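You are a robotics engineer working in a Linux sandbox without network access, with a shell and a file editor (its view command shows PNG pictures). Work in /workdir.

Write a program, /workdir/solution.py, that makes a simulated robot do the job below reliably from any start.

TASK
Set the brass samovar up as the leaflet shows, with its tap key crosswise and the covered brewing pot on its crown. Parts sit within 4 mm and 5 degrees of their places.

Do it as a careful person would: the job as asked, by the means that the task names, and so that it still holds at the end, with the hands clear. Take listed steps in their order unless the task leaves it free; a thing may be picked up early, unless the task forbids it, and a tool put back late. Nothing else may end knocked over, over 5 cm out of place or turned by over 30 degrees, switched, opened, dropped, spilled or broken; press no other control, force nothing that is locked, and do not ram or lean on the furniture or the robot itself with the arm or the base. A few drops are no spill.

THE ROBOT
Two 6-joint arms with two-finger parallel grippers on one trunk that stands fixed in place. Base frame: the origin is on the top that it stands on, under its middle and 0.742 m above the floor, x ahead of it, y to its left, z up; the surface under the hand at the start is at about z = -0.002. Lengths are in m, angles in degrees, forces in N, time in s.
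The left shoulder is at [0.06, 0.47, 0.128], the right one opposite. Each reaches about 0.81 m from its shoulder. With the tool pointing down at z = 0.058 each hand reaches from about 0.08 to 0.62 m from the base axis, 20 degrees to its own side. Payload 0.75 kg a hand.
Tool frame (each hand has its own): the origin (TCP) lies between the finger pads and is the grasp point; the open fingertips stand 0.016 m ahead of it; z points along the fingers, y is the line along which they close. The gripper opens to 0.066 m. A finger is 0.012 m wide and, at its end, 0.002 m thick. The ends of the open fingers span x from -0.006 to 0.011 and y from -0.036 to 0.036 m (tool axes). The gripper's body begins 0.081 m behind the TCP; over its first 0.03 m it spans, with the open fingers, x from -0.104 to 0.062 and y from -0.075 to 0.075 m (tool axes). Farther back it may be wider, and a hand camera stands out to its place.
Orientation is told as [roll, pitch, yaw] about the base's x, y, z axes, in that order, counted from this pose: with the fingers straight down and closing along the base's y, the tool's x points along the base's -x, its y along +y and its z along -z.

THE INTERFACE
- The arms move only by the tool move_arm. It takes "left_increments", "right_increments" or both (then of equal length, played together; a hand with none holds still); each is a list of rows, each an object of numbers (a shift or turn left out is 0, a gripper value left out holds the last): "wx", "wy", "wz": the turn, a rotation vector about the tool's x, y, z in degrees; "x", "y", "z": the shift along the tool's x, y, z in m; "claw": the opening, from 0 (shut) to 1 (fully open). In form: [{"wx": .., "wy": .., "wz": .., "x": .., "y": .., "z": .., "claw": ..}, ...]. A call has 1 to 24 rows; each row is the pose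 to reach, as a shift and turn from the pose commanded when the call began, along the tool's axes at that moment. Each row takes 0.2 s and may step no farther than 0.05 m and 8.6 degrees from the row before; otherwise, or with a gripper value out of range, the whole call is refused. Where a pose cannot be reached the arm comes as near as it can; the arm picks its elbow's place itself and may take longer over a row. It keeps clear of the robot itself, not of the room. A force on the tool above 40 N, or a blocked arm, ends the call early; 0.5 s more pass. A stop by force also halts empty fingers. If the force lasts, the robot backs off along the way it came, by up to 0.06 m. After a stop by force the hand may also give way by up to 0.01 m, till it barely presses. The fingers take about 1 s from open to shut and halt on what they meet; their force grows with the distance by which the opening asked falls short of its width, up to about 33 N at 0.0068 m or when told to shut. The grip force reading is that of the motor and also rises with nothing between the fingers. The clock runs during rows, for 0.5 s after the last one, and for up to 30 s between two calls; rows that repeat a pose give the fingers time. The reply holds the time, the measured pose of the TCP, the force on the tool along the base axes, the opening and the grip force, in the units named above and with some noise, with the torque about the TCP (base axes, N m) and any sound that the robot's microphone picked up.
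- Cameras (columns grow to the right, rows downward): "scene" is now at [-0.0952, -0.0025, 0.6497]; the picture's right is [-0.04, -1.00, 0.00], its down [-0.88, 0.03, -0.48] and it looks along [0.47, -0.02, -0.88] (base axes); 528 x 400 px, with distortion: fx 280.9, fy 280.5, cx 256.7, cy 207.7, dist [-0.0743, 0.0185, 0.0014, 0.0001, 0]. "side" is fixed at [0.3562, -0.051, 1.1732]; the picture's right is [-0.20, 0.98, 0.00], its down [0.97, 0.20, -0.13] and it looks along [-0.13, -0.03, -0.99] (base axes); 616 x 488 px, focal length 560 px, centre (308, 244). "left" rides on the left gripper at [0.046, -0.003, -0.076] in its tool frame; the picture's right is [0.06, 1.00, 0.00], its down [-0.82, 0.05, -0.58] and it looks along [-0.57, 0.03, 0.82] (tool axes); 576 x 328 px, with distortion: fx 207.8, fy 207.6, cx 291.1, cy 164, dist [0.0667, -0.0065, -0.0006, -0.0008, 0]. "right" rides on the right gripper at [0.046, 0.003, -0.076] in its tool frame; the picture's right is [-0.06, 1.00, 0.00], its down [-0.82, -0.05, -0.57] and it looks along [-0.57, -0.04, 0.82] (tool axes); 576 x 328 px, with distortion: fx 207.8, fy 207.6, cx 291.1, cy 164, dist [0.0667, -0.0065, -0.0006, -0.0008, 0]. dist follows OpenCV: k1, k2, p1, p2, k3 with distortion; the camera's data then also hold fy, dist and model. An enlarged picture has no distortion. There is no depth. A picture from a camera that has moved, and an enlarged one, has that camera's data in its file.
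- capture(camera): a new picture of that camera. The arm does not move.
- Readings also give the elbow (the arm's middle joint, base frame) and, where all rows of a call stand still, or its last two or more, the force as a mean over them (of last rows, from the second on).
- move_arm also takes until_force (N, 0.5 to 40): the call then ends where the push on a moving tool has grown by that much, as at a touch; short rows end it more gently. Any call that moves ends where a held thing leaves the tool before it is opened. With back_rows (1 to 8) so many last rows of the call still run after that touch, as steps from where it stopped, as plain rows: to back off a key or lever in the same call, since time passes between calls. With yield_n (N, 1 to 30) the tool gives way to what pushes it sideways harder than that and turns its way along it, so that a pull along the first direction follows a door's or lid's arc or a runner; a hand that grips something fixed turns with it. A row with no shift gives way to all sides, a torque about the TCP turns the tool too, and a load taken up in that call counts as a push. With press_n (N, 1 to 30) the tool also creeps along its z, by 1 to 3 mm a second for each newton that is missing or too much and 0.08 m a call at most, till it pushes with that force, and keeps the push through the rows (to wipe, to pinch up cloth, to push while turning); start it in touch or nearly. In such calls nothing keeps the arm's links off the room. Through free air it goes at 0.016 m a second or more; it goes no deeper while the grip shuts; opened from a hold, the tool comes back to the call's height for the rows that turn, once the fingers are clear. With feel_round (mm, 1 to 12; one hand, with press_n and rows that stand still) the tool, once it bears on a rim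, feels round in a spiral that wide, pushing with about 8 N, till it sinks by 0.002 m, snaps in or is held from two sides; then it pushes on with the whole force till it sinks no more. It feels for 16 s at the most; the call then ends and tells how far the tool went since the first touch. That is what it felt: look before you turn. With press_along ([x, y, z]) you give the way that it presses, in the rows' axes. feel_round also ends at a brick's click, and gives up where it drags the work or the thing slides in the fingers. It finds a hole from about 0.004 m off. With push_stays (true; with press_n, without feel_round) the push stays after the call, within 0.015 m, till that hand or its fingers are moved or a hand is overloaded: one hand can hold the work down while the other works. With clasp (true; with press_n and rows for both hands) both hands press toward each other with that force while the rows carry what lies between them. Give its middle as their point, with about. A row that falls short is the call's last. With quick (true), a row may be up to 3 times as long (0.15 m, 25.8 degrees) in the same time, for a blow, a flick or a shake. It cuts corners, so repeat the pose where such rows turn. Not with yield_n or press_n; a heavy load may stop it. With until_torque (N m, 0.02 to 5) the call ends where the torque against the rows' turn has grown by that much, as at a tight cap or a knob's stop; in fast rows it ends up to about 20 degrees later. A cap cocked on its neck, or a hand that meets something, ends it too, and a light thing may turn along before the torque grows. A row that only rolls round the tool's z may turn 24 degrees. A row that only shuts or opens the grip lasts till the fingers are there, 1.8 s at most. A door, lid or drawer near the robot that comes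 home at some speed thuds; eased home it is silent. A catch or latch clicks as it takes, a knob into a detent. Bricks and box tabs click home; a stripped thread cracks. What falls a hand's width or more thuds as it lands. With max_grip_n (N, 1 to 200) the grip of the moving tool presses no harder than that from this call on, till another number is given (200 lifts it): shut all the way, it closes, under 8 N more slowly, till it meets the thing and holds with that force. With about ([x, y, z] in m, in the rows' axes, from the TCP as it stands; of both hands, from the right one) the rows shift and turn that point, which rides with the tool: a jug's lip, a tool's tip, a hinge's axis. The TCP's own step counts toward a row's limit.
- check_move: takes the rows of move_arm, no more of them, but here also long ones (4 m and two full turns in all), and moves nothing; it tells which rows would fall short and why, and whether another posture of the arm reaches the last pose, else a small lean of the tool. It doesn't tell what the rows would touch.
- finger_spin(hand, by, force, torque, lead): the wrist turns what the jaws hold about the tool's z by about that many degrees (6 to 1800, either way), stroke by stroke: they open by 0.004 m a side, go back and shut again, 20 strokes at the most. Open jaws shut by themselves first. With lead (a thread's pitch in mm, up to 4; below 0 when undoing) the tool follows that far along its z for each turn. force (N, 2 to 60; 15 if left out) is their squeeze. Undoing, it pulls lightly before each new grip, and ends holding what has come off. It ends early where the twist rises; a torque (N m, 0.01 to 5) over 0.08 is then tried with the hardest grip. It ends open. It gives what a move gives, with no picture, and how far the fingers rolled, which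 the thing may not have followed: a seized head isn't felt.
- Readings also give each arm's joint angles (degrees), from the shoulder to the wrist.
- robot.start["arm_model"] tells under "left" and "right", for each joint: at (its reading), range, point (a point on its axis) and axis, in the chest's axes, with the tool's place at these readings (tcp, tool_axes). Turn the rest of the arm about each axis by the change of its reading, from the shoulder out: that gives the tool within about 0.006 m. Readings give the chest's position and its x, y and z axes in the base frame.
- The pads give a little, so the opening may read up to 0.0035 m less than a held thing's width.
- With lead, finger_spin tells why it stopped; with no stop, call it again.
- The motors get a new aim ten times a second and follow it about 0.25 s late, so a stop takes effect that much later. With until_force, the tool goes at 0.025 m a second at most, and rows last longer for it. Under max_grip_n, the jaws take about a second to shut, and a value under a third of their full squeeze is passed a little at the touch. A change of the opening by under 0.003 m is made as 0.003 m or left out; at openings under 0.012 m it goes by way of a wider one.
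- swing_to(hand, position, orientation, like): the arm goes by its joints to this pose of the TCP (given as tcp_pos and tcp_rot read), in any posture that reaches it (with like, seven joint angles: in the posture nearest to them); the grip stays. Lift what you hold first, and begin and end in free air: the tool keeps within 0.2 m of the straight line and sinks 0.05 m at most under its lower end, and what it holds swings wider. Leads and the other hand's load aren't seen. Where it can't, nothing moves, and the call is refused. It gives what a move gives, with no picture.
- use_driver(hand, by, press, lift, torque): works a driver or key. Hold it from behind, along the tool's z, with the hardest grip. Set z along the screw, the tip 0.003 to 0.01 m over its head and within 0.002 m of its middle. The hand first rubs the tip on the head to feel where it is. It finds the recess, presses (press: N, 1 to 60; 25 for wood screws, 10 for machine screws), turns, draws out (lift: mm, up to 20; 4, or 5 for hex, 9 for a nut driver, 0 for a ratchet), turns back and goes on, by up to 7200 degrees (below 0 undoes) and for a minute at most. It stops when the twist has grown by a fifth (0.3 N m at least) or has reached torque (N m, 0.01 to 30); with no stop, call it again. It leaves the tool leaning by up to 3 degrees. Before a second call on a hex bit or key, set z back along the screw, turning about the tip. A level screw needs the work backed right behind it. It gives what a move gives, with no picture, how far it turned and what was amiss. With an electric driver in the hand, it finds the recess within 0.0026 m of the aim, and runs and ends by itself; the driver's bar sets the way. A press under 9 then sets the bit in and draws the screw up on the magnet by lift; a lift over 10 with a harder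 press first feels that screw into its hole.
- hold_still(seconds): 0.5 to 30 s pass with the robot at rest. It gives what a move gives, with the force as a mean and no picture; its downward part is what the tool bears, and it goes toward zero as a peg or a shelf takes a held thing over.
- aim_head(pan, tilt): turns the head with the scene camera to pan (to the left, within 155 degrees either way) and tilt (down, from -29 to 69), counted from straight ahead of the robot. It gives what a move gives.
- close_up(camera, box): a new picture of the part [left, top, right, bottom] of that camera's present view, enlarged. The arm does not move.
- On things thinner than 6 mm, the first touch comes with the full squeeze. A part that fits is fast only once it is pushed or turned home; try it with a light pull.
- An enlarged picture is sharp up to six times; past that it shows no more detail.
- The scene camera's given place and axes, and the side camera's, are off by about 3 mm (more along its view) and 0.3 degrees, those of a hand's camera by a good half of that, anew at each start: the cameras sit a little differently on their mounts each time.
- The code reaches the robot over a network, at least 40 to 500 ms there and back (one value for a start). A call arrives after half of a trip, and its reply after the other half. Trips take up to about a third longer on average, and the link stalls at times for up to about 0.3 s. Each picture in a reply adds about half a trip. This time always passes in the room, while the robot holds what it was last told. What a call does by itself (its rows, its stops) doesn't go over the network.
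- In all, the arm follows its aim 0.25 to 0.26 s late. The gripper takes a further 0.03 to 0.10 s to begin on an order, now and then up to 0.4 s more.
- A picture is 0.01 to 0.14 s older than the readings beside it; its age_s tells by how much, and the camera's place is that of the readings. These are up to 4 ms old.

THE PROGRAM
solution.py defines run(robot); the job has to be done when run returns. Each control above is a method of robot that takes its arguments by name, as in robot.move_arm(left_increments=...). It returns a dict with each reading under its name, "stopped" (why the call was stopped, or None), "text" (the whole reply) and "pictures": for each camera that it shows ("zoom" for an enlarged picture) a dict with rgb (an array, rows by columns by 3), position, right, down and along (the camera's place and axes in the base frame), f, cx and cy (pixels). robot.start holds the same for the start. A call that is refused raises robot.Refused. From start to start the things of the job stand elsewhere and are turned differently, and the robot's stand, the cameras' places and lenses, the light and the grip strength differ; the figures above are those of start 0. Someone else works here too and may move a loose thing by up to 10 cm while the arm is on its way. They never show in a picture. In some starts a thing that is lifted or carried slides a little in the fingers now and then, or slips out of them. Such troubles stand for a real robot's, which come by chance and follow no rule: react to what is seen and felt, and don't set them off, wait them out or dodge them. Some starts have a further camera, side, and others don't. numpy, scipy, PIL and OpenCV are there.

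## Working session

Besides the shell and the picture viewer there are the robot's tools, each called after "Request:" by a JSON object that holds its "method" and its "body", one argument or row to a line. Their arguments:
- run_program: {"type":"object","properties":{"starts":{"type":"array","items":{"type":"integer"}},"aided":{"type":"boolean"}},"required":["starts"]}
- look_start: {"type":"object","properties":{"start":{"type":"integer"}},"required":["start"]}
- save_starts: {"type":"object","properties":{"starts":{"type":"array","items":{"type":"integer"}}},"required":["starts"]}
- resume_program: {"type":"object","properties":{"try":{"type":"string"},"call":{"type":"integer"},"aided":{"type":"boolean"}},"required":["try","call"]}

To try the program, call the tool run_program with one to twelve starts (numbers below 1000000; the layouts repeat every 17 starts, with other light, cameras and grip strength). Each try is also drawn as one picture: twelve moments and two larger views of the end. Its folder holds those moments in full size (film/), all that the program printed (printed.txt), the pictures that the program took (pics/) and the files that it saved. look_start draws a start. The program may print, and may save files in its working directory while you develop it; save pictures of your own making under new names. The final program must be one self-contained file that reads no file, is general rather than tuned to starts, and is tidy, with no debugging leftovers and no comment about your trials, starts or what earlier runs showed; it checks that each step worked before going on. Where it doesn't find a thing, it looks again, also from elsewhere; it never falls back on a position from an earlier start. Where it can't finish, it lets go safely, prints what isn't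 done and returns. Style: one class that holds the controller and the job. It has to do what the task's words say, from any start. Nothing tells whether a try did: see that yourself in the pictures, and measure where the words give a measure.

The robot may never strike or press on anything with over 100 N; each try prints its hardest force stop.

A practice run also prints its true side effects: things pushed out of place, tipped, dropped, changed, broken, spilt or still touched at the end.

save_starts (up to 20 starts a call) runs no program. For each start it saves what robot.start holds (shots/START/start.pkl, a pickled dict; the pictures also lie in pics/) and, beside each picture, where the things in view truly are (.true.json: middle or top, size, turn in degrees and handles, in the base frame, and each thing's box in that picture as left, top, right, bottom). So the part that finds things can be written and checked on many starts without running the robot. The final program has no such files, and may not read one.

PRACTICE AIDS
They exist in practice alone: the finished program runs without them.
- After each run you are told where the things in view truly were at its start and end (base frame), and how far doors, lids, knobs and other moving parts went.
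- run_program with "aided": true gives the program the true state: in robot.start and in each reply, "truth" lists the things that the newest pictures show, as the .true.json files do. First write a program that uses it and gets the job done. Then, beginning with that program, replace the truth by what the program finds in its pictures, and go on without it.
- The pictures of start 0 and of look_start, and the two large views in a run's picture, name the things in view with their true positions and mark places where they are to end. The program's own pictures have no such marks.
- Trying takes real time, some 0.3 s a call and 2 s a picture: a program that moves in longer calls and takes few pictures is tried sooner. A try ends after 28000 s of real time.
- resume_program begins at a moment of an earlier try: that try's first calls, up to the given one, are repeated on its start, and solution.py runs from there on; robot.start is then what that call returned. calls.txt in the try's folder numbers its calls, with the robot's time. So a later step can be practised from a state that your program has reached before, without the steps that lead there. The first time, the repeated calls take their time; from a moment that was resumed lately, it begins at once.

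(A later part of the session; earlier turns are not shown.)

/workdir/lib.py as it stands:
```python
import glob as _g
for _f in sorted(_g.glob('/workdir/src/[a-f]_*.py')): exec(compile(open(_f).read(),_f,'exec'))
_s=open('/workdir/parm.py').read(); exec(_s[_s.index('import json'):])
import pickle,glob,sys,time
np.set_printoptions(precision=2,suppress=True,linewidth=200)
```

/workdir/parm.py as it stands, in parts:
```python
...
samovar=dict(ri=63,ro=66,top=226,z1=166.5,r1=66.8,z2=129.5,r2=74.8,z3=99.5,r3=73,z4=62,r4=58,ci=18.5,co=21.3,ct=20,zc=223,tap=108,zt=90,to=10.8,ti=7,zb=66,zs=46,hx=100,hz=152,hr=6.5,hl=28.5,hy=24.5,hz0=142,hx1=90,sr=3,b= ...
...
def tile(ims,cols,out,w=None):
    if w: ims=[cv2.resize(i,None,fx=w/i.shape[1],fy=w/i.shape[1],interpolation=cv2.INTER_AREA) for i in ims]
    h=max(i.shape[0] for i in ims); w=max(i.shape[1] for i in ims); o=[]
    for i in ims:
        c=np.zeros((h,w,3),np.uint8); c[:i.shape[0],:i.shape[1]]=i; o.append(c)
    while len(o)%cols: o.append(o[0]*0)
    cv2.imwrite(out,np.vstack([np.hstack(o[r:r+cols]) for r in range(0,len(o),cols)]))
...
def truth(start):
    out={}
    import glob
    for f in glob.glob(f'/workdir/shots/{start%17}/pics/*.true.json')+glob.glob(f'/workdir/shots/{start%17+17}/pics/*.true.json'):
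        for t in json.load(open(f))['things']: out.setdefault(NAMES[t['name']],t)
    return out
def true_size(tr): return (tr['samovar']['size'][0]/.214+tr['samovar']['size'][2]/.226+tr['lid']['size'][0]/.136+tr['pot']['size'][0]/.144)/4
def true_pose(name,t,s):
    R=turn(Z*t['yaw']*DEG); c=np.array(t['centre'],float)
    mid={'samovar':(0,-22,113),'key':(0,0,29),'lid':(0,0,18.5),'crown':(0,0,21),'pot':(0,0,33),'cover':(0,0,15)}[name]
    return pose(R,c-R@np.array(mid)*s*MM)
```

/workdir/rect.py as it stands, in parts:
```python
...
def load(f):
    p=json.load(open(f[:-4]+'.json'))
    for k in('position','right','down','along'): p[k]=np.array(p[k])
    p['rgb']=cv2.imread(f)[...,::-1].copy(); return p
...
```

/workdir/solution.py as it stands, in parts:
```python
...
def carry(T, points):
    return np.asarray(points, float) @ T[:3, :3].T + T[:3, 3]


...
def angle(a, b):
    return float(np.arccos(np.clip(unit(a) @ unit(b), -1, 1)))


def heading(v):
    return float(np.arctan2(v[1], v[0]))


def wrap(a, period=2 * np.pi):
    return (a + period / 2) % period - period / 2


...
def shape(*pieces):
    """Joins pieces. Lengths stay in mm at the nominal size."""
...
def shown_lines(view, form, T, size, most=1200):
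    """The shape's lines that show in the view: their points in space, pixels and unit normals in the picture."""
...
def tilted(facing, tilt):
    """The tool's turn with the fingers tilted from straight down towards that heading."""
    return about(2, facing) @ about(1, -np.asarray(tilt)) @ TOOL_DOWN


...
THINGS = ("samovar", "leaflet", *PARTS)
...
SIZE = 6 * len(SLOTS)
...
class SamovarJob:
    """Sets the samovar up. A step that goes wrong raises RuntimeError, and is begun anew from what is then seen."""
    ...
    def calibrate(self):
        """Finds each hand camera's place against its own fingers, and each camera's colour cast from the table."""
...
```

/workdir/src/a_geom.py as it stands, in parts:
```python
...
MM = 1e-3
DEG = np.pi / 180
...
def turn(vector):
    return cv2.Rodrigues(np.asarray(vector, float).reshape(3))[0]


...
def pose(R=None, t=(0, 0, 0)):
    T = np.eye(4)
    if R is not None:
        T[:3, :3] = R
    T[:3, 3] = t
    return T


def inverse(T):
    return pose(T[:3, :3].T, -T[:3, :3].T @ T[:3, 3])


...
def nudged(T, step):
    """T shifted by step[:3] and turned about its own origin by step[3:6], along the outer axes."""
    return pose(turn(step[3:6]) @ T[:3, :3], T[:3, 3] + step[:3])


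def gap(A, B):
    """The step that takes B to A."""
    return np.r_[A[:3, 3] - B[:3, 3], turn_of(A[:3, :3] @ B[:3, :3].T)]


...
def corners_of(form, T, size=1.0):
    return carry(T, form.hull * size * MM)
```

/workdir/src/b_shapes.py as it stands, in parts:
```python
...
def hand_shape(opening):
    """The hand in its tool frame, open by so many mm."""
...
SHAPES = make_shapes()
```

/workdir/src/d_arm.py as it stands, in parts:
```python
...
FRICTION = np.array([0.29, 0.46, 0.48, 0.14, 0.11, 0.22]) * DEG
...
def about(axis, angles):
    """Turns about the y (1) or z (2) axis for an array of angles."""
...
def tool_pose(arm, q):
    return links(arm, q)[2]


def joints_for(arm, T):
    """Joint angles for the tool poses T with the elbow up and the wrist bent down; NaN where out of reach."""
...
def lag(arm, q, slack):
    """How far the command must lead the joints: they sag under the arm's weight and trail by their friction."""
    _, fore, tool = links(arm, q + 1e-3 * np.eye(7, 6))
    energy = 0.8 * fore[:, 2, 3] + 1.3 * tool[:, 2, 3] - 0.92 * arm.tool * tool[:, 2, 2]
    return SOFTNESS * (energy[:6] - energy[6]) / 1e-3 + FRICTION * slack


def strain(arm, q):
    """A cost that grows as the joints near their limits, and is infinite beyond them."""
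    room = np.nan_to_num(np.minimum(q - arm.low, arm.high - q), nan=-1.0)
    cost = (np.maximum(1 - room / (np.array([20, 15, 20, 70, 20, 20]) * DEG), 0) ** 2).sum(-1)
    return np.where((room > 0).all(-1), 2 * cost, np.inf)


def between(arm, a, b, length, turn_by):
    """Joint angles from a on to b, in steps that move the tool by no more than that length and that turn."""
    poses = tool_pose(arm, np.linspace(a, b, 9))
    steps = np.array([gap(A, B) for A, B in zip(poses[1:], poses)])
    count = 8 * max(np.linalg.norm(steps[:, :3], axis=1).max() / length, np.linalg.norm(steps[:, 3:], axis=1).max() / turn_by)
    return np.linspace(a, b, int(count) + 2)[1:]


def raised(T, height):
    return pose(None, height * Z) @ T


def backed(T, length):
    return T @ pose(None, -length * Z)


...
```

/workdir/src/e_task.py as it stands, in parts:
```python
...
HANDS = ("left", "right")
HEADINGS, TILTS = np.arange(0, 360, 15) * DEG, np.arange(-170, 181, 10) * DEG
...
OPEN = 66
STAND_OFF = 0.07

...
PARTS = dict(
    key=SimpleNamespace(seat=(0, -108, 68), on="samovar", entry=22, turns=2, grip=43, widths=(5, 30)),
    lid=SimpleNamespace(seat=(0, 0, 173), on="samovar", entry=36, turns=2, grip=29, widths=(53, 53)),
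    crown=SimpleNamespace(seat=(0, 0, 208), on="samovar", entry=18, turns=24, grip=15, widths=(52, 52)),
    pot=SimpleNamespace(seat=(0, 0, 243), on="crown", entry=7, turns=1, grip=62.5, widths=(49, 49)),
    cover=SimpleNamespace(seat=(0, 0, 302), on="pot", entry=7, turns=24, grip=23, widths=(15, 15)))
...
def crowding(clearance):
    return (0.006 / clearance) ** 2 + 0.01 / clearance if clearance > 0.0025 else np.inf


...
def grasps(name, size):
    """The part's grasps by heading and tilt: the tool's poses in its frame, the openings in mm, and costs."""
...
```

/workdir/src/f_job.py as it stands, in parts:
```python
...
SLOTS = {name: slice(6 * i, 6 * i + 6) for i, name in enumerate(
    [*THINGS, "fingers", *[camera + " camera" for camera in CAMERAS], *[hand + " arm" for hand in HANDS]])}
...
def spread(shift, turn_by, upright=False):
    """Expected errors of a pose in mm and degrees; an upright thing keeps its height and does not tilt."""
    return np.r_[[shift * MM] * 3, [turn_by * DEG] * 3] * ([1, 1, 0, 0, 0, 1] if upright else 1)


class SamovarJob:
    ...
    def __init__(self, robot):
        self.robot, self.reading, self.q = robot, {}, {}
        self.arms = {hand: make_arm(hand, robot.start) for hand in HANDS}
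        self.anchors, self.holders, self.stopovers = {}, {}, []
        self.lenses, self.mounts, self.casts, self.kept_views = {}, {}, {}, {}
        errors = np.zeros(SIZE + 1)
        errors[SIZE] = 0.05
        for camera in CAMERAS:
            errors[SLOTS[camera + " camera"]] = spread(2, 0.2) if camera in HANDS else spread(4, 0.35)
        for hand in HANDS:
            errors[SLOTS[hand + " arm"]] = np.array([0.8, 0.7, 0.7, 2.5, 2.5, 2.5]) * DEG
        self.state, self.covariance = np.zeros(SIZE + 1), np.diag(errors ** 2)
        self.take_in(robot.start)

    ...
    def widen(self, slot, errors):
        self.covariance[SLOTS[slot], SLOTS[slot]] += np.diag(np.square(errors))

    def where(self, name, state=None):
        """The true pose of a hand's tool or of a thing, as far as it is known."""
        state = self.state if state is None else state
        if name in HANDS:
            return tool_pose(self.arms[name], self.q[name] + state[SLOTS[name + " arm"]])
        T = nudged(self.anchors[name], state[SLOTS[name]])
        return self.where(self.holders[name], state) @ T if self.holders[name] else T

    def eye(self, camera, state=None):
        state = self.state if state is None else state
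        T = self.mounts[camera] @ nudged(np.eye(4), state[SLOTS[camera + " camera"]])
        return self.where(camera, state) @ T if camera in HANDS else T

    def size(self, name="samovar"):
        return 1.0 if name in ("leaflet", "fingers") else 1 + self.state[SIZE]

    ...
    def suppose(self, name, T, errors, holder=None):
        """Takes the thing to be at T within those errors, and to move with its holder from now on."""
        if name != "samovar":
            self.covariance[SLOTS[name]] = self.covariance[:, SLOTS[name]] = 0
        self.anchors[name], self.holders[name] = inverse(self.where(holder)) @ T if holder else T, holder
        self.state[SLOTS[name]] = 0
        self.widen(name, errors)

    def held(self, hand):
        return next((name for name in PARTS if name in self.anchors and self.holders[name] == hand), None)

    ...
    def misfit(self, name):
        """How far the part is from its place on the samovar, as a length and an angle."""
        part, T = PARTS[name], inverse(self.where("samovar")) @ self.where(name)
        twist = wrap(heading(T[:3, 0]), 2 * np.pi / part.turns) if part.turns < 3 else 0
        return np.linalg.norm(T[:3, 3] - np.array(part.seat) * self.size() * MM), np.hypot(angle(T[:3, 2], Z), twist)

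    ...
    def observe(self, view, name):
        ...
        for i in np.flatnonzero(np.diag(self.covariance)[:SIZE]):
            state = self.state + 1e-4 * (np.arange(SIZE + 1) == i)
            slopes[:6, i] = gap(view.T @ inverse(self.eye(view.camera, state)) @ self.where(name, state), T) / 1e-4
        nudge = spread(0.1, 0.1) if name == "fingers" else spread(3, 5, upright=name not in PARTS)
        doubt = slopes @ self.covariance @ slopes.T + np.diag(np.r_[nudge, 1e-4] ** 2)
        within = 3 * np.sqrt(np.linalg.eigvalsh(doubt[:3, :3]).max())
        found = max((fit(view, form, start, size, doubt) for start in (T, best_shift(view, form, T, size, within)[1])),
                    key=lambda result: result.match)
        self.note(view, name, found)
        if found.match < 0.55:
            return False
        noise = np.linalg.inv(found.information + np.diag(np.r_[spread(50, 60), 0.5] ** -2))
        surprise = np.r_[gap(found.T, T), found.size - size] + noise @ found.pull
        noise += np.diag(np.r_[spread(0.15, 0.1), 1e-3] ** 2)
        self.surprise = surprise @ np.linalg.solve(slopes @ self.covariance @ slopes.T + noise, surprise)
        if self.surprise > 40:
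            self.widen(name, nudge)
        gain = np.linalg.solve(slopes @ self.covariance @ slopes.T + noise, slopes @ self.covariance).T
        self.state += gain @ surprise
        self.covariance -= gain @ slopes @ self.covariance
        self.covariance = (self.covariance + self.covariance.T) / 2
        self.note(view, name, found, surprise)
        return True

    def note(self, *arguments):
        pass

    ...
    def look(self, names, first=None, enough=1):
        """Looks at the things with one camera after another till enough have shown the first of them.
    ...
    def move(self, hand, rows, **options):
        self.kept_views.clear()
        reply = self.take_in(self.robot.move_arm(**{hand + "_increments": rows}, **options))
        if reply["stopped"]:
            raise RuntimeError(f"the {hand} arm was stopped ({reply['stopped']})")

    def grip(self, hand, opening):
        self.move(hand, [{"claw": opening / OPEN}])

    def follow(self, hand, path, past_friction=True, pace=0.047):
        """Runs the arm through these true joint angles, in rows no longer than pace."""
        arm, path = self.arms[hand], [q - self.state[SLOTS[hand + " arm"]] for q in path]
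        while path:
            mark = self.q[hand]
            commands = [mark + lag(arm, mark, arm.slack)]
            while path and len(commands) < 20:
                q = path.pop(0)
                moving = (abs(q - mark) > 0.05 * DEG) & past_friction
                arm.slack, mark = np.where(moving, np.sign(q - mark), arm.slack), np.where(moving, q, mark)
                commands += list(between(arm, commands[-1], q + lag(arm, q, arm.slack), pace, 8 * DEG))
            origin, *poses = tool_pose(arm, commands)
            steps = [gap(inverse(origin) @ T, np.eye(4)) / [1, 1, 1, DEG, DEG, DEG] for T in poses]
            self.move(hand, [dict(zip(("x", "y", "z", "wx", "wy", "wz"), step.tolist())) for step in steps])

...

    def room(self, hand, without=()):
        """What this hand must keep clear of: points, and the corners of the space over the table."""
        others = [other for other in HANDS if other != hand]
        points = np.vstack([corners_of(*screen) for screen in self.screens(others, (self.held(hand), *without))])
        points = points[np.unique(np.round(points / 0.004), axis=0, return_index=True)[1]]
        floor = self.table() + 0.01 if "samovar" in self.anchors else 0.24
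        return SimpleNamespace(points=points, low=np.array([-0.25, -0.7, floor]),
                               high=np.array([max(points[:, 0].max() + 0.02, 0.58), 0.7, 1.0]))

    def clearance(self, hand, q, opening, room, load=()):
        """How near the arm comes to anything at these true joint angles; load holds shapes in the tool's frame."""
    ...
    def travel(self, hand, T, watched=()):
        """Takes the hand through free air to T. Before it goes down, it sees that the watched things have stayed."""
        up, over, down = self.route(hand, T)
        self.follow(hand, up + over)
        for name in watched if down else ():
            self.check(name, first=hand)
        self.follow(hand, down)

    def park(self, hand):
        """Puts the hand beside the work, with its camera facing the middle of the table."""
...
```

```bash
cd /workdir && python - <<'EOF'
p='src/f_job.py'; s=open(p).read()
a=s.index("    def follow(self"); b=s.index("    def room(self")
s=s[:a]+'''    def command(self, hand, commands):
        """Shifts the arm's command as from the first of these joint angles through all the others."""
        origin, *poses = tool_pose(self.arms[hand], commands)
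        steps = [gap(inverse(origin) @ T, np.eye(4)) / [1, 1, 1, DEG, DEG, DEG] for T in poses]
        self.move(hand, [dict(zip(("x", "y", "z", "wx", "wy", "wz"), step.tolist())) for step in steps])

    def follow(self, hand, path, past_friction=True):
        """Runs the arm through these true joint angles."""
        arm, path = self.arms[hand], [q - self.state[SLOTS[hand + " arm"]] for q in path]
        while path:
            mark = self.q[hand]
            commands = [mark + lag(arm, mark, arm.slack)]
            while path and len(commands) < 20:
                q = path.pop(0)
                moving = (abs(q - mark) > 0.05 * DEG) & past_friction
                arm.slack, mark = np.where(moving, np.sign(q - mark), arm.slack), np.where(moving, q, mark)
                commands += list(between(arm, commands[-1], q + lag(arm, q, arm.slack), 0.047, 8 * DEG))
            self.command(hand, commands)

    def glide(self, hand, T, pace=0.012, past_friction=True):
        """Moves the tool to T along a straight line, by about pace in a row."""
        arm, start = self.arms[hand], self.where(hand)
        step = gap(T, start)
        count = int(np.linalg.norm(step * [1, 1, 1, 0.17, 0.17, 0.17]) / pace) + 1
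        path = joints_for(arm, np.array([nudged(start, step * (i + 1) / count) for i in range(count)]))
        if not ((path > arm.low - 6 * DEG) & (path < arm.high + 6 * DEG)).all():
            raise RuntimeError(f"the {hand} arm cannot reach")
        self.follow(hand, path, past_friction)

    def trim(self, hand, T, within):
        """Corrects the tool's place with the three big joints till it is that near to T, or twice that in height."""
        arm = self.arms[hand]
        for _ in range(8):
            error, q = gap(T, self.where(hand))[:3], self.q[hand]
            if np.linalg.norm(error * [1, 1, 0.5]) < within:
                return
            places = tool_pose(arm, q + 1e-4 * np.eye(4, 6, -1))[:, :3, 3]
            step = np.r_[np.linalg.solve((places[1:] - places[0]).T / 1e-4, error), 0, 0, 0]
            before, arm.slack = arm.slack, np.where(abs(step) > 0.04 * DEG, np.sign(step), arm.slack)
            self.command(hand, np.linspace(q, q + step + 0.7 * FRICTION * (arm.slack - before), 6))
            if np.linalg.norm(gap(T, self.where(hand))[:3]) > np.linalg.norm(error) + 0.006:
                return

'''+s[b:]
s=s.replace('''        self.anchors, self.holders, self.stopovers = {}, {}, []
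''','''        self.anchors, self.holders, self.grasps, self.ways_out = {}, {}, {}, {}
''')
open(p,'w').write(s)
EOF
cat > src/h_work.py <<'EOF'

    # ------------------------------------------------------------ planning

    def efforts(self, hand, name, T, rise, wanted=True):
        """What it takes for the hand to be at each wanted grasp of the part at T, behind it and so high above it."""
        arm, options = self.arms[hand], grasps(name, round(self.size(), 2))
        poses = T @ options.poses
        postures = [joints_for(arm, P) for P in (poses, backed(poses, 0.03), backed(poses, STAND_OFF), raised(poses, rise))]
        costs = np.where(wanted, options.costs + sum(strain(arm, q) for q in postures) / 2, np.inf)
        costs[np.nan_to_num(np.ptp(postures, axis=0)).max(-1) > 50 * DEG] = np.inf
        room = self.room(hand, without=(name,))
        for grasp in zip(*np.nonzero(np.isfinite(costs))):
            for q in postures:
                if np.isfinite(costs[grasp]):
                    costs[grasp] += crowding(self.clearance(hand, q[grasp], options.openings[grasp], room)) / 2
        return costs

    def plan(self, name):
        """Chooses the hand and the grasp, and where the part goes next: to its seat or to a spot, and with what turn.

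        If no one grasp serves both here and at the seat, the part is first put where it can be grasped anew.
        """
        part, holder = PARTS[name], self.holders[name]
        if holder:
            here = {holder: np.full((len(HEADINGS), len(TILTS)), np.inf)}
            here[holder][self.grasps[holder]] = 0
        else:
            rise = part.entry * MM * (self.misfit(name)[0] < 0.02) + HOVER
            here = {hand: self.efforts(hand, name, self.where(name), rise) for hand in HANDS}
        seat = {hand: self.efforts(hand, name, self.seat(name), part.entry * MM + HOVER) for hand in HANDS}
        turns = range(len(HEADINGS))
        right = turns[::len(HEADINGS) // part.turns]

        def best(start, end, turn_by):
            costs = {hand: start[hand] + np.roll(end[hand], -turn_by, axis=0) for hand in start}
            hand = min(costs, key=lambda hand: costs[hand].min())
            return costs[hand].min(), hand, np.unravel_index(costs[hand].argmin(), costs[hand].shape)

        def by_way_of(spot, there, toll):
            onward = [min(best(there, seat, k - turn_by)[0] for k in right) for turn_by in turns]
            return [(best(here, there, k)[0] + onward[k] + toll, *best(here, there, k)[1:], spot, HEADINGS[k]) for k in turns]

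        plans = [(*best(here, seat, k), None, HEADINGS[k]) for k in right] + by_way_of(None, seat, 3)
        if min(plan[0] for plan in plans) > 10:
            for spot in self.free_spots(name):
                plans += by_way_of(spot, {hand: self.efforts(hand, name, spot, HOVER) for hand in HANDS}, 4)
        cost, *chosen = min(plans, key=lambda plan: plan[0])
        self.note("plan", name, cost, chosen)
        if cost == np.inf:
            raise RuntimeError(f"no hand can take the {name} to its place")
        return chosen

    def free_spots(self, name):
        return []

    # ------------------------------------------------------------ handling

    def holds(self, hand, name):
        widths = np.array(PARTS[name].widths) * self.size()
        return ((self.opening(hand) > 0.75 * widths - 2.5) & (self.opening(hand) < 1.15 * widths + 4)).any()

    def watch(self, hand, name, errors, enough=2):
        """Sees that the hand still has the part, and how it lies in the fingers and over the samovar."""
        self.widen(name, errors)
        near = np.linalg.norm(self.where(name)[:3, 3] - self.seat(name)[:3, 3]) < 0.12
        below = [thing for thing in dict.fromkeys((PARTS[name].on, "samovar")) if near]
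        if not self.holds(hand, name):
            raise RuntimeError(f"the {name} has left the fingers")
        if not self.look([name, *below], hand, enough)[0]:
            self.widen(name, spread(6, 12))
            if not self.look([name], hand)[0]:
                raise RuntimeError(f"the {name} does not show in the {hand} hand")

    def pick(self, hand, name, grasp):
        options = grasps(name, round(self.size(), 2))

        def aim(back):
            T = self.where(name) @ options.poses[grasp]
            tips = corners_of(hand_shape(options.openings[grasp]), T)[:, 2].min()
            support = corners_of(SHAPES[name], self.where(name), self.size())[:, 2].min()
            return backed(raised(T, max(support + 0.0015 - tips, 0)), back)

        self.travel(hand, aim(STAND_OFF), watched=[name])
        self.check(name, first=hand)
        self.ways_out[hand] = aim(STAND_OFF)
        self.grip(hand, options.openings[grasp])
        self.glide(hand, aim(0.03))
        self.check(name, first=hand)
        self.trim(hand, aim(0.03), 0.0015)
        self.glide(hand, aim(0), pace=0.006)
        self.trim(hand, aim(0), 0.0015)
        if np.linalg.norm(gap(aim(0), self.where(hand))[:3]) > 0.006:
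            raise RuntimeError(f"the {hand} hand does not get to the {name}")
        self.grip(hand, 0)
        self.note("gripped", name, hand, aim(0))
        if not self.holds(hand, name):
            raise RuntimeError(f"the {hand} hand has missed the {name}")
        rise = PARTS[name].entry * MM * (self.misfit(name)[0] < 0.02) + HOVER
        self.suppose(name, self.where(name), spread(2, 3), holder=hand)
        self.grasps[hand], self.ways_out[hand] = grasp, raised(self.where(hand), rise)
        self.glide(hand, self.ways_out[hand], pace=0.008)
        del self.ways_out[hand]
        self.watch(hand, name, spread(1, 2))

    def lower(self, hand, depth):
        """Lowers the hand by that depth, or till something bears it. Gives how far it has fallen short."""
        start, asked = self.where(hand)[2, 3], 0.0
        while asked - (start - self.where(hand)[2, 3]) < PRESS and asked < depth + 2 * PRESS:
            step = float(np.clip(depth - asked, 0.005, 0.012))
            self.glide(hand, raised(self.where(hand), -step), pace=0.003)
            asked += step
            self.note("lower", asked, start - self.where(hand)[2, 3], depth)
        return asked - (start - self.where(hand)[2, 3])

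    def put(self, hand, name, spot, turn_by):
        """Puts the part down with that turn, on the spot or else on its seat, and lets go of it."""
        entry = PARTS[name].entry * self.size() * MM if spot is None else 0.01

        def goal():
            return (self.seat(name) if spot is None else spot) @ pose(about(2, turn_by))

        def aim(height):
            return raised(goal(), height) @ inverse(self.where(name)) @ self.where(hand)

        watched = ["samovar"] if spot is None else []
        self.travel(hand, aim(entry + HOVER), watched)
        for thing in watched:
            self.check(thing, first=hand)
        self.watch(hand, name, spread(1.5, 3), enough=3)
        self.ways_out[hand] = aim(entry + HOVER)
        self.glide(hand, aim(entry + 0.016))
        self.watch(hand, name, spread(0.5, 1))
        self.glide(hand, aim(entry + 0.005), pace=0.004)
        self.watch(hand, name, spread(0.3, 0.5))
        self.trim(hand, aim(entry + 0.004), 0.0009)
        self.note("entry", name, gap(self.where(name), goal()))
        short = self.lower(hand, (self.where(name) - goal())[2, 3])
        self.note("down", name, gap(self.where(name), goal()))
        self.watch(hand, name, spread(1.5, 3))
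        error = gap(goal(), self.where(name))
        self.note("seen", name, -error)
        if spot is None and (abs(error[2]) > 0.003 or np.hypot(*error[3:5]) > 5 * DEG):
            raise RuntimeError(f"the {name} does not go down to its seat")
        self.glide(hand, raised(self.where(hand), max(short - 0.004, 0)), past_friction=False)
        opening = grasps(name, round(self.size(), 2)).openings[self.grasps[hand]]
        self.suppose(name, self.where(name), spread(1.5, 2))
        self.ways_out[hand] = backed(self.where(hand), STAND_OFF)
        self.grip(hand, opening)
        self.glide(hand, self.ways_out[hand], pace=0.008)
        del self.ways_out[hand]
        self.look([name, *watched], hand, enough=2)
        self.note("released", name, gap(self.where(name), goal()))

    def get_clear(self):
        """After a setback: notes what the hands have lost, and takes them out of the work the way they came."""
        for hand in HANDS:
            name = self.held(hand)
            if name and not self.holds(hand, name):
                self.suppose(name, self.where(name), spread(5, 10))
            if hand in self.ways_out:
                if not self.held(hand):
                    self.grip(hand, min(self.opening(hand) + 24, OPEN))
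                self.glide(hand, self.ways_out.pop(hand))

    def in_place(self, name):
        length, turn_by = self.misfit(name)
        return length < 0.0035 and turn_by < 3.5 * DEG

    def mount(self, name):
        """Takes the part to its place from wherever it is. Gives whether it is seen to sit there."""
        for _ in range(10):
            try:
                self.get_clear()
                if not self.holders.get(name):
                    for hand in HANDS:
                        self.park(hand)
                    self.locate(name)
                    self.check("samovar")
                    if self.in_place(name):
                        return True
                hand, grasp, spot, turn_by = self.plan(name)
                if not self.holders[name]:
                    self.pick(hand, name, grasp)
                self.put(hand, name, spot, turn_by)
            except RuntimeError as setback:
                print(f"Setback: {setback}.")
        return False
EOF
cat > src/g_find.py <<'EOF'

    # ------------------------------------------------------------ finding

    def check(self, name, first=None):
        """Looks whether the thing is still where it was. If not, it is found anew and the step under way is given up."""
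        before = self.where(name)
        shown, missed = self.look([name], first)
        if missed and not shown:
            self.locate(name)
        if np.linalg.norm(gap(self.where(name), before)[:3]) > 0.012:
            raise RuntimeError(f"the {name} has been moved")
EOF
sed -i 's/^STAND_OFF = 0.07/STAND_OFF = 0.07\nHOVER = 0.04\nPRESS = 0.009/' src/e_task.py
sed -i 's/\[a-f\]_\*/[a-h]_*/' lib.py
python - <<'EOF'
p='/workdir/lib.py'; s=open(p).read()
s=s.replace("for _f in sorted(_g.glob('/workdir/src/[a-h]_*.py')): exec(compile(open(_f).read(),_f,'exec'))","open('/workdir/tmp/all.py','w').write(''.join(open(_f).read() for _f in sorted(_g.glob('/workdir/src/[a-h]_*.py')))); exec(compile(open('/workdir/tmp/all.py').read(),'/workdir/tmp/all.py','exec'))")
open(p,'w').write(s)
p='/workdir/src/f_job.py'; s=open(p).read()
s=s.replace('self.note(view, name, found)','self.note("fit", view, name, found)').replace('self.note(view, name, found, surprise)','self.note("fit", view, name, found, surprise)')
open(p,'w').write(s)
EOF
cat lib.py
```

```text
import glob as _g
open('/workdir/tmp/all.py','w').write(''.join(open(_f).read() for _f in sorted(_g.glob('/workdir/src/[a-h]_*.py')))); exec(compile(open('/workdir/tmp/all.py').read(),'/workdir/tmp/all.py','exec'))
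_s=open('/workdir/parm.py').read(); exec(_s[_s.index('import json'):])
import pickle,glob,sys,time
np.set_printoptions(precision=2,suppress=True,linewidth=200)
```

```bash
cd /workdir && python - <<'EOF'
p='src/h_work.py'; s=open(p).read()
a=s.index("    def efforts(self"); b=s.index("    def free_spots(self")
s=s[:a]+'''    def efforts(self, name, T, rise):
        """What it takes to be at the part's grasps, behind them and so high above them, when it stands at T.

        The costs go by the part's further turn about its axis, the hand, and the grasp's heading and tilt.
        """
        options, count = grasps(name, round(self.size(), 2)), len(HEADINGS)
        openings, kinds = np.unique(options.openings[:, 0], return_inverse=True)
        poses, costs = T @ options.poses, []
        for hand, arm in self.arms.items():
            postures = [joints_for(arm, P) for P in (poses, backed(poses, 0.03), backed(poses, STAND_OFF), raised(poses, rise))]
            usable = np.isfinite(options.costs).any(0) & (np.ptp(postures, axis=0).max(-1) < 50 * DEG)
            cost = np.tile(np.where(usable, sum(strain(arm, q) for q in postures) / 2, np.inf), (len(openings), 1, 1))
            room = self.room(hand, without=(name,))
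            for (k, i, j), q in product(np.argwhere(np.isfinite(cost)), postures):
                if np.isfinite(cost[k, i, j]):
                    cost[k, i, j] += crowding(self.clearance(hand, q[i, j], openings[k], room)) / 2
            costs.append([cost[kinds, (np.arange(count) + step) % count] + options.costs for step in range(count)])
        return np.swapaxes(costs, 0, 1)

    def plan(self, name):
        """Chooses the hand and the grasp, and where the part goes next: to its seat or to a spot, and with what turn.

        If no one grasp serves both here and at the seat, the part is first put where it can be grasped anew.
        """
        part, holder = PARTS[name], self.holders[name]
        seat = self.efforts(name, self.seat(name), part.entry * MM + HOVER)
        right = np.arange(len(HEADINGS)) % (len(HEADINGS) // part.turns) == 0
        if holder:
            here = np.full(seat.shape[1:], np.inf)
            here[(HANDS.index(holder), *self.grasps[holder])] = 0
        else:
            here = self.efforts(name, self.where(name), self.rise(name))[0]

        def best_way(spot, there):
            onward = (there + seat[right].min(0)).min((1, 2, 3)) + 3
            costs = here + there + np.where(right & (spot is None), 0, onward)[:, None, None, None]
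            step, hand, *grasp = np.unravel_index(costs.argmin(), costs.shape)
            return costs.min(), HANDS[hand], tuple(grasp), spot, HEADINGS[step]

        ways = [best_way(None, seat)]
        if ways[0][0] > 12:
            ways += [best_way(spot, self.efforts(name, spot, HOVER)) for spot in self.free_spots(name)]
        cost, *way = min(ways, key=lambda way: way[0])
        self.note("plan", name, cost, way)
        if cost == np.inf:
            raise RuntimeError(f"no hand can take the {name} to its place")
        return way

    def rise(self, name):
        """How high the part has to be lifted to be free."""
        return HOVER + PARTS[name].entry * MM * (self.misfit(name)[0] < 0.04)

'''+s[b:]
s=s.replace('''        rise = PARTS[name].entry * MM * (self.misfit(name)[0] < 0.02) + HOVER
        self.suppose(name, self.where(name), spread(2, 3), holder=hand)
        self.grasps[hand], self.ways_out[hand] = grasp, raised(self.where(hand), rise)
''','''        self.suppose(name, self.where(name), spread(2, 3), holder=hand)
        self.grasps[hand], self.ways_out[hand] = grasp, raised(self.where(hand), self.rise(name))
''')
open(p,'w').write(s)
EOF
cat > dev_base.py <<'EOF'


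import pickle, time, traceback, builtins
NAMES={'brass charcoal samovar':'samovar','brass tap key':'key','samovar ring lid':'lid','samovar crown':'crown','small brewing pot':'pot','brewing pot cover':'cover','samovar leaflet':'leaflet','samovar lid board':'lidboard','teapot board':'potboard'}
np.set_printoptions(precision=1,suppress=True,linewidth=200)
LOG=open('log.txt','w',buffering=1)
def log(*a): builtins.print(*a,file=LOG)
def print(*a): builtins.print(*a); log('##',*a)
U=np.r_[[MM]*3,[DEG]*3]
MID={'samovar':(0,-22,113),'key':(0,0,29),'lid':(0,0,18.5),'crown':(0,0,21),'pot':(0,0,33),'cover':(0,0,15),'leaflet':(0,96.5,131)}
class Dev(SamovarJob):
    def __init__(s,robot):
        s.truth={}; s.moves=[]; s.cmd={}; s.calls=0; s.views=[]
        super().__init__(robot)
        s.cmd={h:tool_pose(s.arms[h],s.q[h]) for h in HANDS}
    def take_in(s,reply):
        s.calls+=1
        for t in reply.get('truth') or []:
            n=NAMES.get(t['name'],t['name']); s.truth[n]=dict(t,call=s.calls)
        return super().take_in(reply)
    def stamp(s): return f"[{s.calls-1} t={s.reading['clock']:.0f}]"
    def move(s,hand,rows,**k):
        r=rows[-1]; q0=s.q[hand]
        s.cmd[hand]=s.cmd[hand]@pose(turn(np.array([r.get(a,0) for a in('wx','wy','wz')])*DEG),[r.get(a,0) for a in 'xyz'])
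        try: super().move(hand,rows,**k)
        finally:
            s.moves.append(dict(hand=hand,n=len(rows),q0=q0,q=s.q[hand],cmd=joints_for(s.arms[hand],s.cmd[hand]),slack=s.arms[hand].slack.copy(),held=s.held(hand),clock=s.reading['clock'],force=s.reading[hand+'_contact_force'],stopped=s.reading['stopped'],call=s.calls-1))
            extra=[l for l in s.reading['text'].split('\n') if 'sound' in l.lower() or 'hear' in l.lower() or 'micro' in l.lower()]
            if extra: log('  SOUND',s.stamp(),extra)
    def terr(s,name):
        t=s.truth.get(name)
        if not t or t['call']<s.calls-1 or name not in s.anchors or name not in MID: return ''
        T=s.where(name); c=carry(T,np.array(MID[name])*s.size(name)*MM)
        return f"err={(c-t['centre'])/MM} yaw={wrap(heading(T[:3,0])/DEG-t['yaw'],180):.0f} tilt={angle(T[:3,2],Z)/DEG:.0f}/{t['tilt']}"
    def picture(s,camera,points):
        v=super().picture(camera,points); s.views.append(v); v.call=s.calls-1; v.drawn=[]; return v
    def note(s,kind,*a):
        if kind=='fit':
            view,name,found=a[:3]
            if len(a)>3: log(f"     see {name:8s}{view.camera:6s} {s.stamp()} m={found.match:.2f} n={found.lines} chi={s.surprise:.0f} d={a[3]/np.r_[U,.01]} {s.terr(name)}")
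            else:
                if found.match<.55: log(f"    MISS {name:8s}{view.camera:6s} {s.stamp()} m={found.match:.2f} n={found.lines} {s.terr(name)}")
                if hasattr(view,'drawn') and found.lines: view.drawn.append((name,found.match,shown_lines(view,SHAPES[name],found.T,found.size)[1].astype(np.float16)))
                if hasattr(view,'drawn'): view.__dict__.setdefault('fits',[]).append(dict(name=name,prior=s.where(name),size=s.size(name),T=view.T,found=found.T,match=found.match,screens=[(next((k for k,f in SHAPES.items() if f is form),None) or form.opening,T,z) for form,T,z in view.screens]))
        elif kind=='plan':
            name,cost,(hand,g,spot,tb)=a; log(f"PLAN {name} {s.stamp()} cost={cost:.1f} {hand} heading={HEADINGS[g[0]]/DEG:.0f} tilt={TILTS[g[1]]/DEG:.0f} spot={None if spot is None else spot[:3,3]/MM} turn={tb/DEG:.0f}")
        elif kind=='gripped':
            name,hand,T=a; log(f"  gripped {name} {s.stamp()} width={s.reading[hand+'_grip_width']/MM:.1f} force={s.reading[hand+'_finger_force']} off={gap(s.where(hand),T)/U}")
        elif kind=='lower': log(f"     lower {s.stamp()} asked,went,depth={np.array(a)/MM}")
        elif kind in('entry','down','seen','released'): log(f"  {kind} {a[0]} {s.stamp()} {a[1]/U} size={s.size():.3f}")
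        else: log(kind,s.stamp(),*a)
    def dump(s):
        pics=[dict(call=v.call,camera=v.camera,drawn=v.drawn,fits=v.__dict__.get('fits',[]),f=v.f,c=v.c,size=v.size,cast=v.cast,png=cv2.imencode('.png',v.rgb[...,::-1])[1]) for v in s.views]
        pickle.dump(dict(moves=s.moves,pics=pics),open('log.pkl','wb'))
    def report(s):
        for n in PARTS:
            if n in s.anchors: l,a=s.misfit(n); log(f'final {n} {l/MM:.1f}mm {a/DEG:.1f}deg',gap(inverse(s.where("samovar"))@s.where(n),pose(None,np.array(PARTS[n].seat)*s.size()*MM))/U)
_hs=hand_shape
def hand_shape(o):
    f=_hs(o); f.opening=int(o); return f
EOF
cat > aided1.py <<'EOF'
class Aided(Dev):
    def locate(s,name):
        for c in ('side','scene','left','right'):
            if c in s.lenses and (name not in s.truth or s.truth[name]['call']<s.calls-3 or c=='scene'): s.take_in(s.robot.capture(camera=c))
        t=s.truth[name]; R=turn(Z*t['yaw']*DEG)
        if name=='samovar' and name not in s.anchors: s.state[SIZE]=t['size'][2]/.226-1
        if name in PARTS and name in s.anchors and np.linalg.norm(carry(s.where(name),np.array(MID[name])*s.size()*MM)-t['centre'])<.005:
            s.look([name],enough=2); return
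        T=pose(R,np.array(t['centre'])-R@np.array(MID[name])*s.size(name)*MM)
        if name=='leaflet': T[2,3]=t['foot_top_z'][0]
        s.suppose(name,T,spread(3,3+t['tilt']) if name in PARTS else np.r_[[4*MM]*3,0,0,2*DEG])
        log('LOCATE',name,t['centre'],t['yaw'],t['tilt'],s.look([name],enough=2))
def run(robot):
    j=Aided(robot)
    try:
        j.calibrate()
        for h in HANDS: j.park(h)
        for n in THINGS: j.locate(n)
        for n in PARTS:
            if not j.mount(n): print('not done',n); break
        for h in HANDS: j.park(h)
    except Exception: log(traceback.format_exc()); print('crash')
    j.report(); j.dump()
EOF
cat src/[a-h]_*.py dev_base.py aided1.py > solution.py
cat > t13.py <<'EOF'
from lib import *
import time
class Fake:
    def __init__(s,st): s.start=pickle.load(open(f'shots/{st}/start.pkl','rb'))
def job(st,tr=None):
    j=SamovarJob(Fake(st)); tr=tr or truth(st); s=true_size(tr); j.state[SIZE]=s-1
    for n in ('samovar',*PARTS): j.suppose(n,true_pose(n,tr[n],s),spread(1,1))
    t=tr['leaflet']; R=turn(Z*t['yaw']*DEG); j.suppose('leaflet',pose(R,np.r_[(np.array(t['centre'])-R@Y*.0965)[:2],t['foot_top_z'][0]]),spread(1,1))
    for h,side in zip(HANDS,(1,-1)): j.q[h]=joints_for(j.arms[h],pose(tilted(-side*75*DEG,25*DEG),(0.24,side*0.43,0.35)))
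    return j
if __name__=='__main__':
  for st in map(int,sys.argv[1:]):
    j=job(st); out=[]
    def note(kind,name,cost,way): out.append(f"{name}:{cost:.1f} {way[0][0]} h{HEADINGS[way[1][0]]/DEG:.0f} t{TILTS[way[1][1]]/DEG:.0f} turn{way[3]/DEG:.0f}"+('' if way[2] is None else ' SPOT'))
    j.note=note; t0=time.time()
    for n in PARTS:
        try: j.plan(n)
        except RuntimeError as e: pass
        j.suppose(n,j.seat(n),spread(1,1))
    print(st,' | '.join(out),f'{time.time()-t0:.0f}s',flush=True)
EOF
(python t13.py 0 1 2 3 4 5 6 7 8 > tmp/a.txt 2>&1 &) ; python t13.py 9 10 11 12 13 14 15 16; sleep 8; cat tmp/a.txt
```

```text
9 key:4.6 l h90 t30 turn0 | lid:4.7 l h135 t-20 turn0 | crown:4.6 r h120 t-40 turn285 | pot:3.5 r h300 t-50 turn0 | cover:7.1 r h135 t-30 turn180 19s
10 key:6.6 l h270 t40 turn180 | lid:4.9 l h0 t-30 turn180 | crown:5.9 r h345 t-40 turn30 | pot:4.4 r h165 t30 turn0 | cover:5.9 r h330 t-40 turn330 16s
11 key:4.4 l h270 t40 turn180 | lid:5.8 l h195 t60 turn180 | crown:9.2 r h270 t50 turn195 | pot:4.4 r h135 t30 turn0 | cover:5.0 r h345 t-30 turn15 17s
12 key:5.4 l h270 t20 turn180 | lid:4.1 l h165 t-10 turn0 | crown:6.2 l h90 t50 turn15 | pot:4.9 r h135 t60 turn0 | cover:6.9 l h210 t-40 turn45 14s
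13 key:4.7 l h90 t20 turn0 | lid:4.7 l h0 t-20 turn180 | crown:4.7 r h210 t50 turn255 | pot:3.5 r h195 t70 turn0 | cover:7.4 r h120 t-40 turn225 16s
14 key:4.4 l h270 t-20 turn0 | lid:4.5 l h0 t-20 turn180 | crown:5.2 r h240 t40 turn315 | pot:3.7 r h0 t-40 turn0 | cover:7.7 r h225 t-40 turn135 15s
15 key:4.5 l h90 t-20 turn180 | lid:4.4 l h0 t-10 turn180 | crown:4.9 l h0 t40 turn105 | pot:3.9 r h165 t60 turn0 | cover:8.2 r h330 t60 turn210 16s
16 key:4.5 l h90 t-20 turn180 | lid:5.0 l h30 t-20 turn180 | crown:4.3 r h0 t50 turn135 | pot:3.9 r h150 t40 turn0 | cover:9.7 r h210 t-40 turn165 15s
0 key:5.8 l h0 t10 turn0 | lid:5.2 l h0 t-30 turn180 | crown:8.4 r h105 t-40 turn285 | pot:3.8 r h0 t-50 turn0 | cover:6.2 r h195 t-40 turn120 18s
1 key:4.8 l h270 t30 turn180 | lid:4.8 l h165 t-10 turn0 | crown:4.7 r h345 t40 turn180 | pot:3.7 r h105 t70 turn0 | cover:8.5 r h30 t50 turn120 18s
2 key:4.4 l h270 t-20 turn0 | lid:5.4 l h225 t40 turn180 | crown:6.5 r h45 t-30 turn0 | pot:3.5 r h315 t-30 turn0 | cover:5.9 r h75 t-30 turn285 18s
Traceback (most recent call last):
  File "/workdir/t13.py", line 13, in <module>
    j=job(st); out=[]
  File "/workdir/t13.py", line 8, in job
    t=tr['leaflet']; R=turn(Z*t['yaw']*DEG); j.suppose('leaflet',pose(R,np.r_[(np.array(t['centre'])-R@Y*.0965)[:2],t['foot_top_z'][0]]),spread(1,1))
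      ~~^^^^^^^^^^^
KeyError: 'leaflet'
```

```bash
cd /workdir && python - <<'EOF'
s=open('t13.py').read()
s=s.replace("    t=tr['leaflet']; R=","    t=tr.get('leaflet') or dict(yaw=-90,centre=[.56,-.35,0],foot_top_z=[0]); R=")
open('t13.py','w').write(s)
s=open('aided1.py').read()
s=s.replace("        t=s.truth[name]; R=","        if name=='leaflet' and name not in s.truth: return\n        t=s.truth[name]; R=")
open('aided1.py','w').write(s)
EOF
cat src/[a-h]_*.py dev_base.py aided1.py > solution.py; (python t13.py 3 4 5 > tmp/a.txt 2>&1 &) ; python t13.py 6 7 8; sleep 3; cat tmp/a.txt
```

```text
6 key:6.9 l h90 t-30 turn180 | lid:4.6 l h165 t-20 turn0 | crown:5.6 r h210 t40 turn330 | pot:3.5 r h345 t-30 turn0 | cover:6.1 r h135 t-40 turn210 18s
7 key:4.6 l h90 t20 turn0 | lid:4.8 l h225 t-10 turn0 | crown:4.6 r h315 t40 turn180 | pot:3.8 r h30 t-50 turn0 | cover:6.4 r h30 t-30 turn270 20s
8 key:4.5 r h270 t30 turn180 | lid:6.1 l h30 t-30 turn180 | crown:4.9 r h135 t10 turn45 | pot:3.7 r h180 t30 turn0 | cover:6.2 r h225 t-30 turn90 17s
3 key:5.5 l h270 t0 turn0 | lid:4.4 l h165 t-10 turn0 | crown:5.2 l h135 t-10 turn150 | pot:3.9 l h285 t-50 turn0 | cover:inf l h0 t-170 turn0 18s
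4 key:11.6 l h0 t-40 turn210 | lid:5.8 l h30 t60 turn0 | crown:5.1 r h225 t-30 turn105 | pot:3.6 r h75 t60 turn0 | cover:5.9 r h240 t-30 turn75 15s
5 key:4.6 l h90 t20 turn0 | lid:5.3 l h0 t-30 turn180 | crown:4.5 r h135 t40 turn45 | pot:3.4 r h0 t-40 turn0 | cover:6.9 r h120 t-40 turn225 19s
```

Request:
{"method": "run_program", "body": {
  "starts": [2,9,16],
  "aided": true
}}

```text
start 2: the program ran to its end; ended at 617 s after 477 calls; force stops 0; side effects: none; picture: runs/010_start2/film.png
truly, at the start (base frame, m): brass charcoal samovar middle [0.336, -0.067, 0.106], turned -105.0 degrees; brass tap key middle [0.271, 0.216, 0.03], turned -74.0 degrees; samovar ring lid middle [0.407, 0.296, 0.019], turned -177.0 degrees; samovar crown middle [0.162, -0.092, 0.012], turned 176.0 degrees; small brewing pot middle [0.259, -0.415, 0.034], turned 75.0 degrees; brewing pot cover middle [0.266, -0.259, 0.015], turned -131.0 degrees; teapot board middle [0.236, -0.322, -0.005], turned -111.0 degrees; samovar lid board middle [0.366, 0.23, 0.008], turned -124.0 degrees; samovar leaflet middle [0.507, -0.442, 0.124], turned -97.0 degrees
truly, at the end (base frame, m): brass charcoal samovar middle [0.335, -0.067, 0.106], turned -104.0 degrees; brass tap key middle [0.25, -0.046, 0.089], turned -104.0 degrees; samovar ring lid middle [0.357, -0.073, 0.185], turned 75.0 degrees; samovar crown middle [0.356, -0.073, 0.224], turned 131.0 degrees; small brewing pot middle [0.355, -0.075, 0.271], turned -102.0 degrees; brewing pot cover middle [0.354, -0.075, 0.313], turned -179.0 degrees; teapot board middle [0.236, -0.322, -0.005], turned -111.0 degrees; samovar leaflet middle [0.507, -0.442, 0.124], turned -97.0 degrees; samovar lid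 board middle [0.367, 0.23, 0.008], turned -124.0 degrees
Setback: the pot does not go down to its seat.
Setback: the right hand has missed the cover.
Setback: the right hand has missed the cover.
Setback: the right hand has missed the cover.
Setback: the right hand has missed the cover.
Setback: the right hand has missed the cover.
Setback: the right hand has missed the cover.
Setback: the right hand has missed the cover.
Setback: the right hand has missed the cover.
Setback: the right hand has missed the cover.
not done cover

start 9: the program ran to its end; ended at 405 s after 271 calls; force stops 0; side effects: none; picture: runs/010_start9/film.png
truly, at the start (base frame, m): brass charcoal samovar middle [0.224, 0.024, 0.102], turned -92.0 degrees; brass tap key middle [0.397, 0.12, 0.023], turned 141.0 degrees; samovar ring lid middle [0.355, 0.362, 0.022], turned -131.0 degrees; samovar crown middle [0.197, -0.381, 0.024], turned -85.0 degrees; small brewing pot middle [0.166, -0.236, 0.036], turned 78.0 degrees; brewing pot cover middle [0.371, -0.201, 0.01], turned -45.0 degrees; samovar lid board middle [0.297, 0.35, 0.011], turned -112.0 degrees; teapot board middle [0.247, -0.292, 0.0], turned -66.0 degrees; samovar leaflet middle [0.538, -0.285, 0.129], turned -87.0 degrees
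truly, at the end (base frame, m): brass charcoal samovar middle [0.224, 0.024, 0.102], turned -91.0 degrees; brass tap key middle [0.144, 0.024, 0.087], turned -91.0 degrees; samovar ring lid middle [0.244, 0.024, 0.175], turned -91.0 degrees; samovar crown middle [0.245, 0.023, 0.21], turned 176.0 degrees; small brewing pot middle [0.246, 0.021, 0.254], turned -90.0 degrees; brewing pot cover middle [0.247, 0.021, 0.292], turned -2.0 degrees; samovar lid board middle [0.297, 0.35, 0.011], turned -112.0 degrees; teapot board middle [0.247, -0.292, 0.0], turned -66.0 degrees; samovar leaflet middle [0.538, -0.285, 0.129], turned -87.0 degrees

start 16: the program ran to its end; ended at 774 s after 478 calls; force stops 0; side effects: none; picture: runs/010_start16/film.png
truly, at the start (base frame, m): brass charcoal samovar middle [0.334, 0.009, 0.099], turned -114.0 degrees; brass tap key middle [0.25, 0.251, 0.021], turned -109.0 degrees; samovar ring lid middle [0.472, 0.23, 0.019], turned -107.0 degrees; samovar crown middle [0.193, -0.162, 0.022], turned 3.0 degrees; small brewing pot middle [0.329, -0.263, 0.033], turned 163.0 degrees; brewing pot cover middle [0.163, 0.016, 0.008], turned 70.0 degrees; samovar lid board middle [0.422, 0.284, 0.009], turned -92.0 degrees; teapot board middle [0.257, -0.269, -0.002], turned -108.0 degrees; samovar leaflet middle [0.542, -0.276, 0.126], turned -95.0 degrees
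truly, at the end (base frame, m): brass charcoal samovar middle [0.334, 0.008, 0.099], turned -113.0 degrees; brass tap key middle [0.261, 0.04, 0.084], turned 66.0 degrees; samovar ring lid middle [0.353, 0.001, 0.173], turned 66.0 degrees; samovar crown middle [0.353, -0.001, 0.208], turned 37.0 degrees; small brewing pot middle [0.352, -0.003, 0.252], turned -113.0 degrees; brewing pot cover middle [0.353, -0.004, 0.29], turned -7.0 degrees; teapot board middle [0.257, -0.269, -0.002], turned -108.0 degrees; samovar lid board middle [0.422, 0.284, 0.009], turned -92.0 degrees; samovar leaflet middle [0.542, -0.276, 0.126], turned -95.0 degrees
Setback: the pot does not go down to its seat.
Setback: the left hand has missed the cover.
Setback: the left hand has missed the cover.
Setback: the left hand has missed the cover.
Setback: the left hand has missed the cover.
Setback: the left hand has missed the cover.
Setback: the left hand has missed the cover.
Setback: the left hand has missed the cover.
Setback: the left hand has missed the cover.
Setback: the left hand has missed the cover.
not done cover
```

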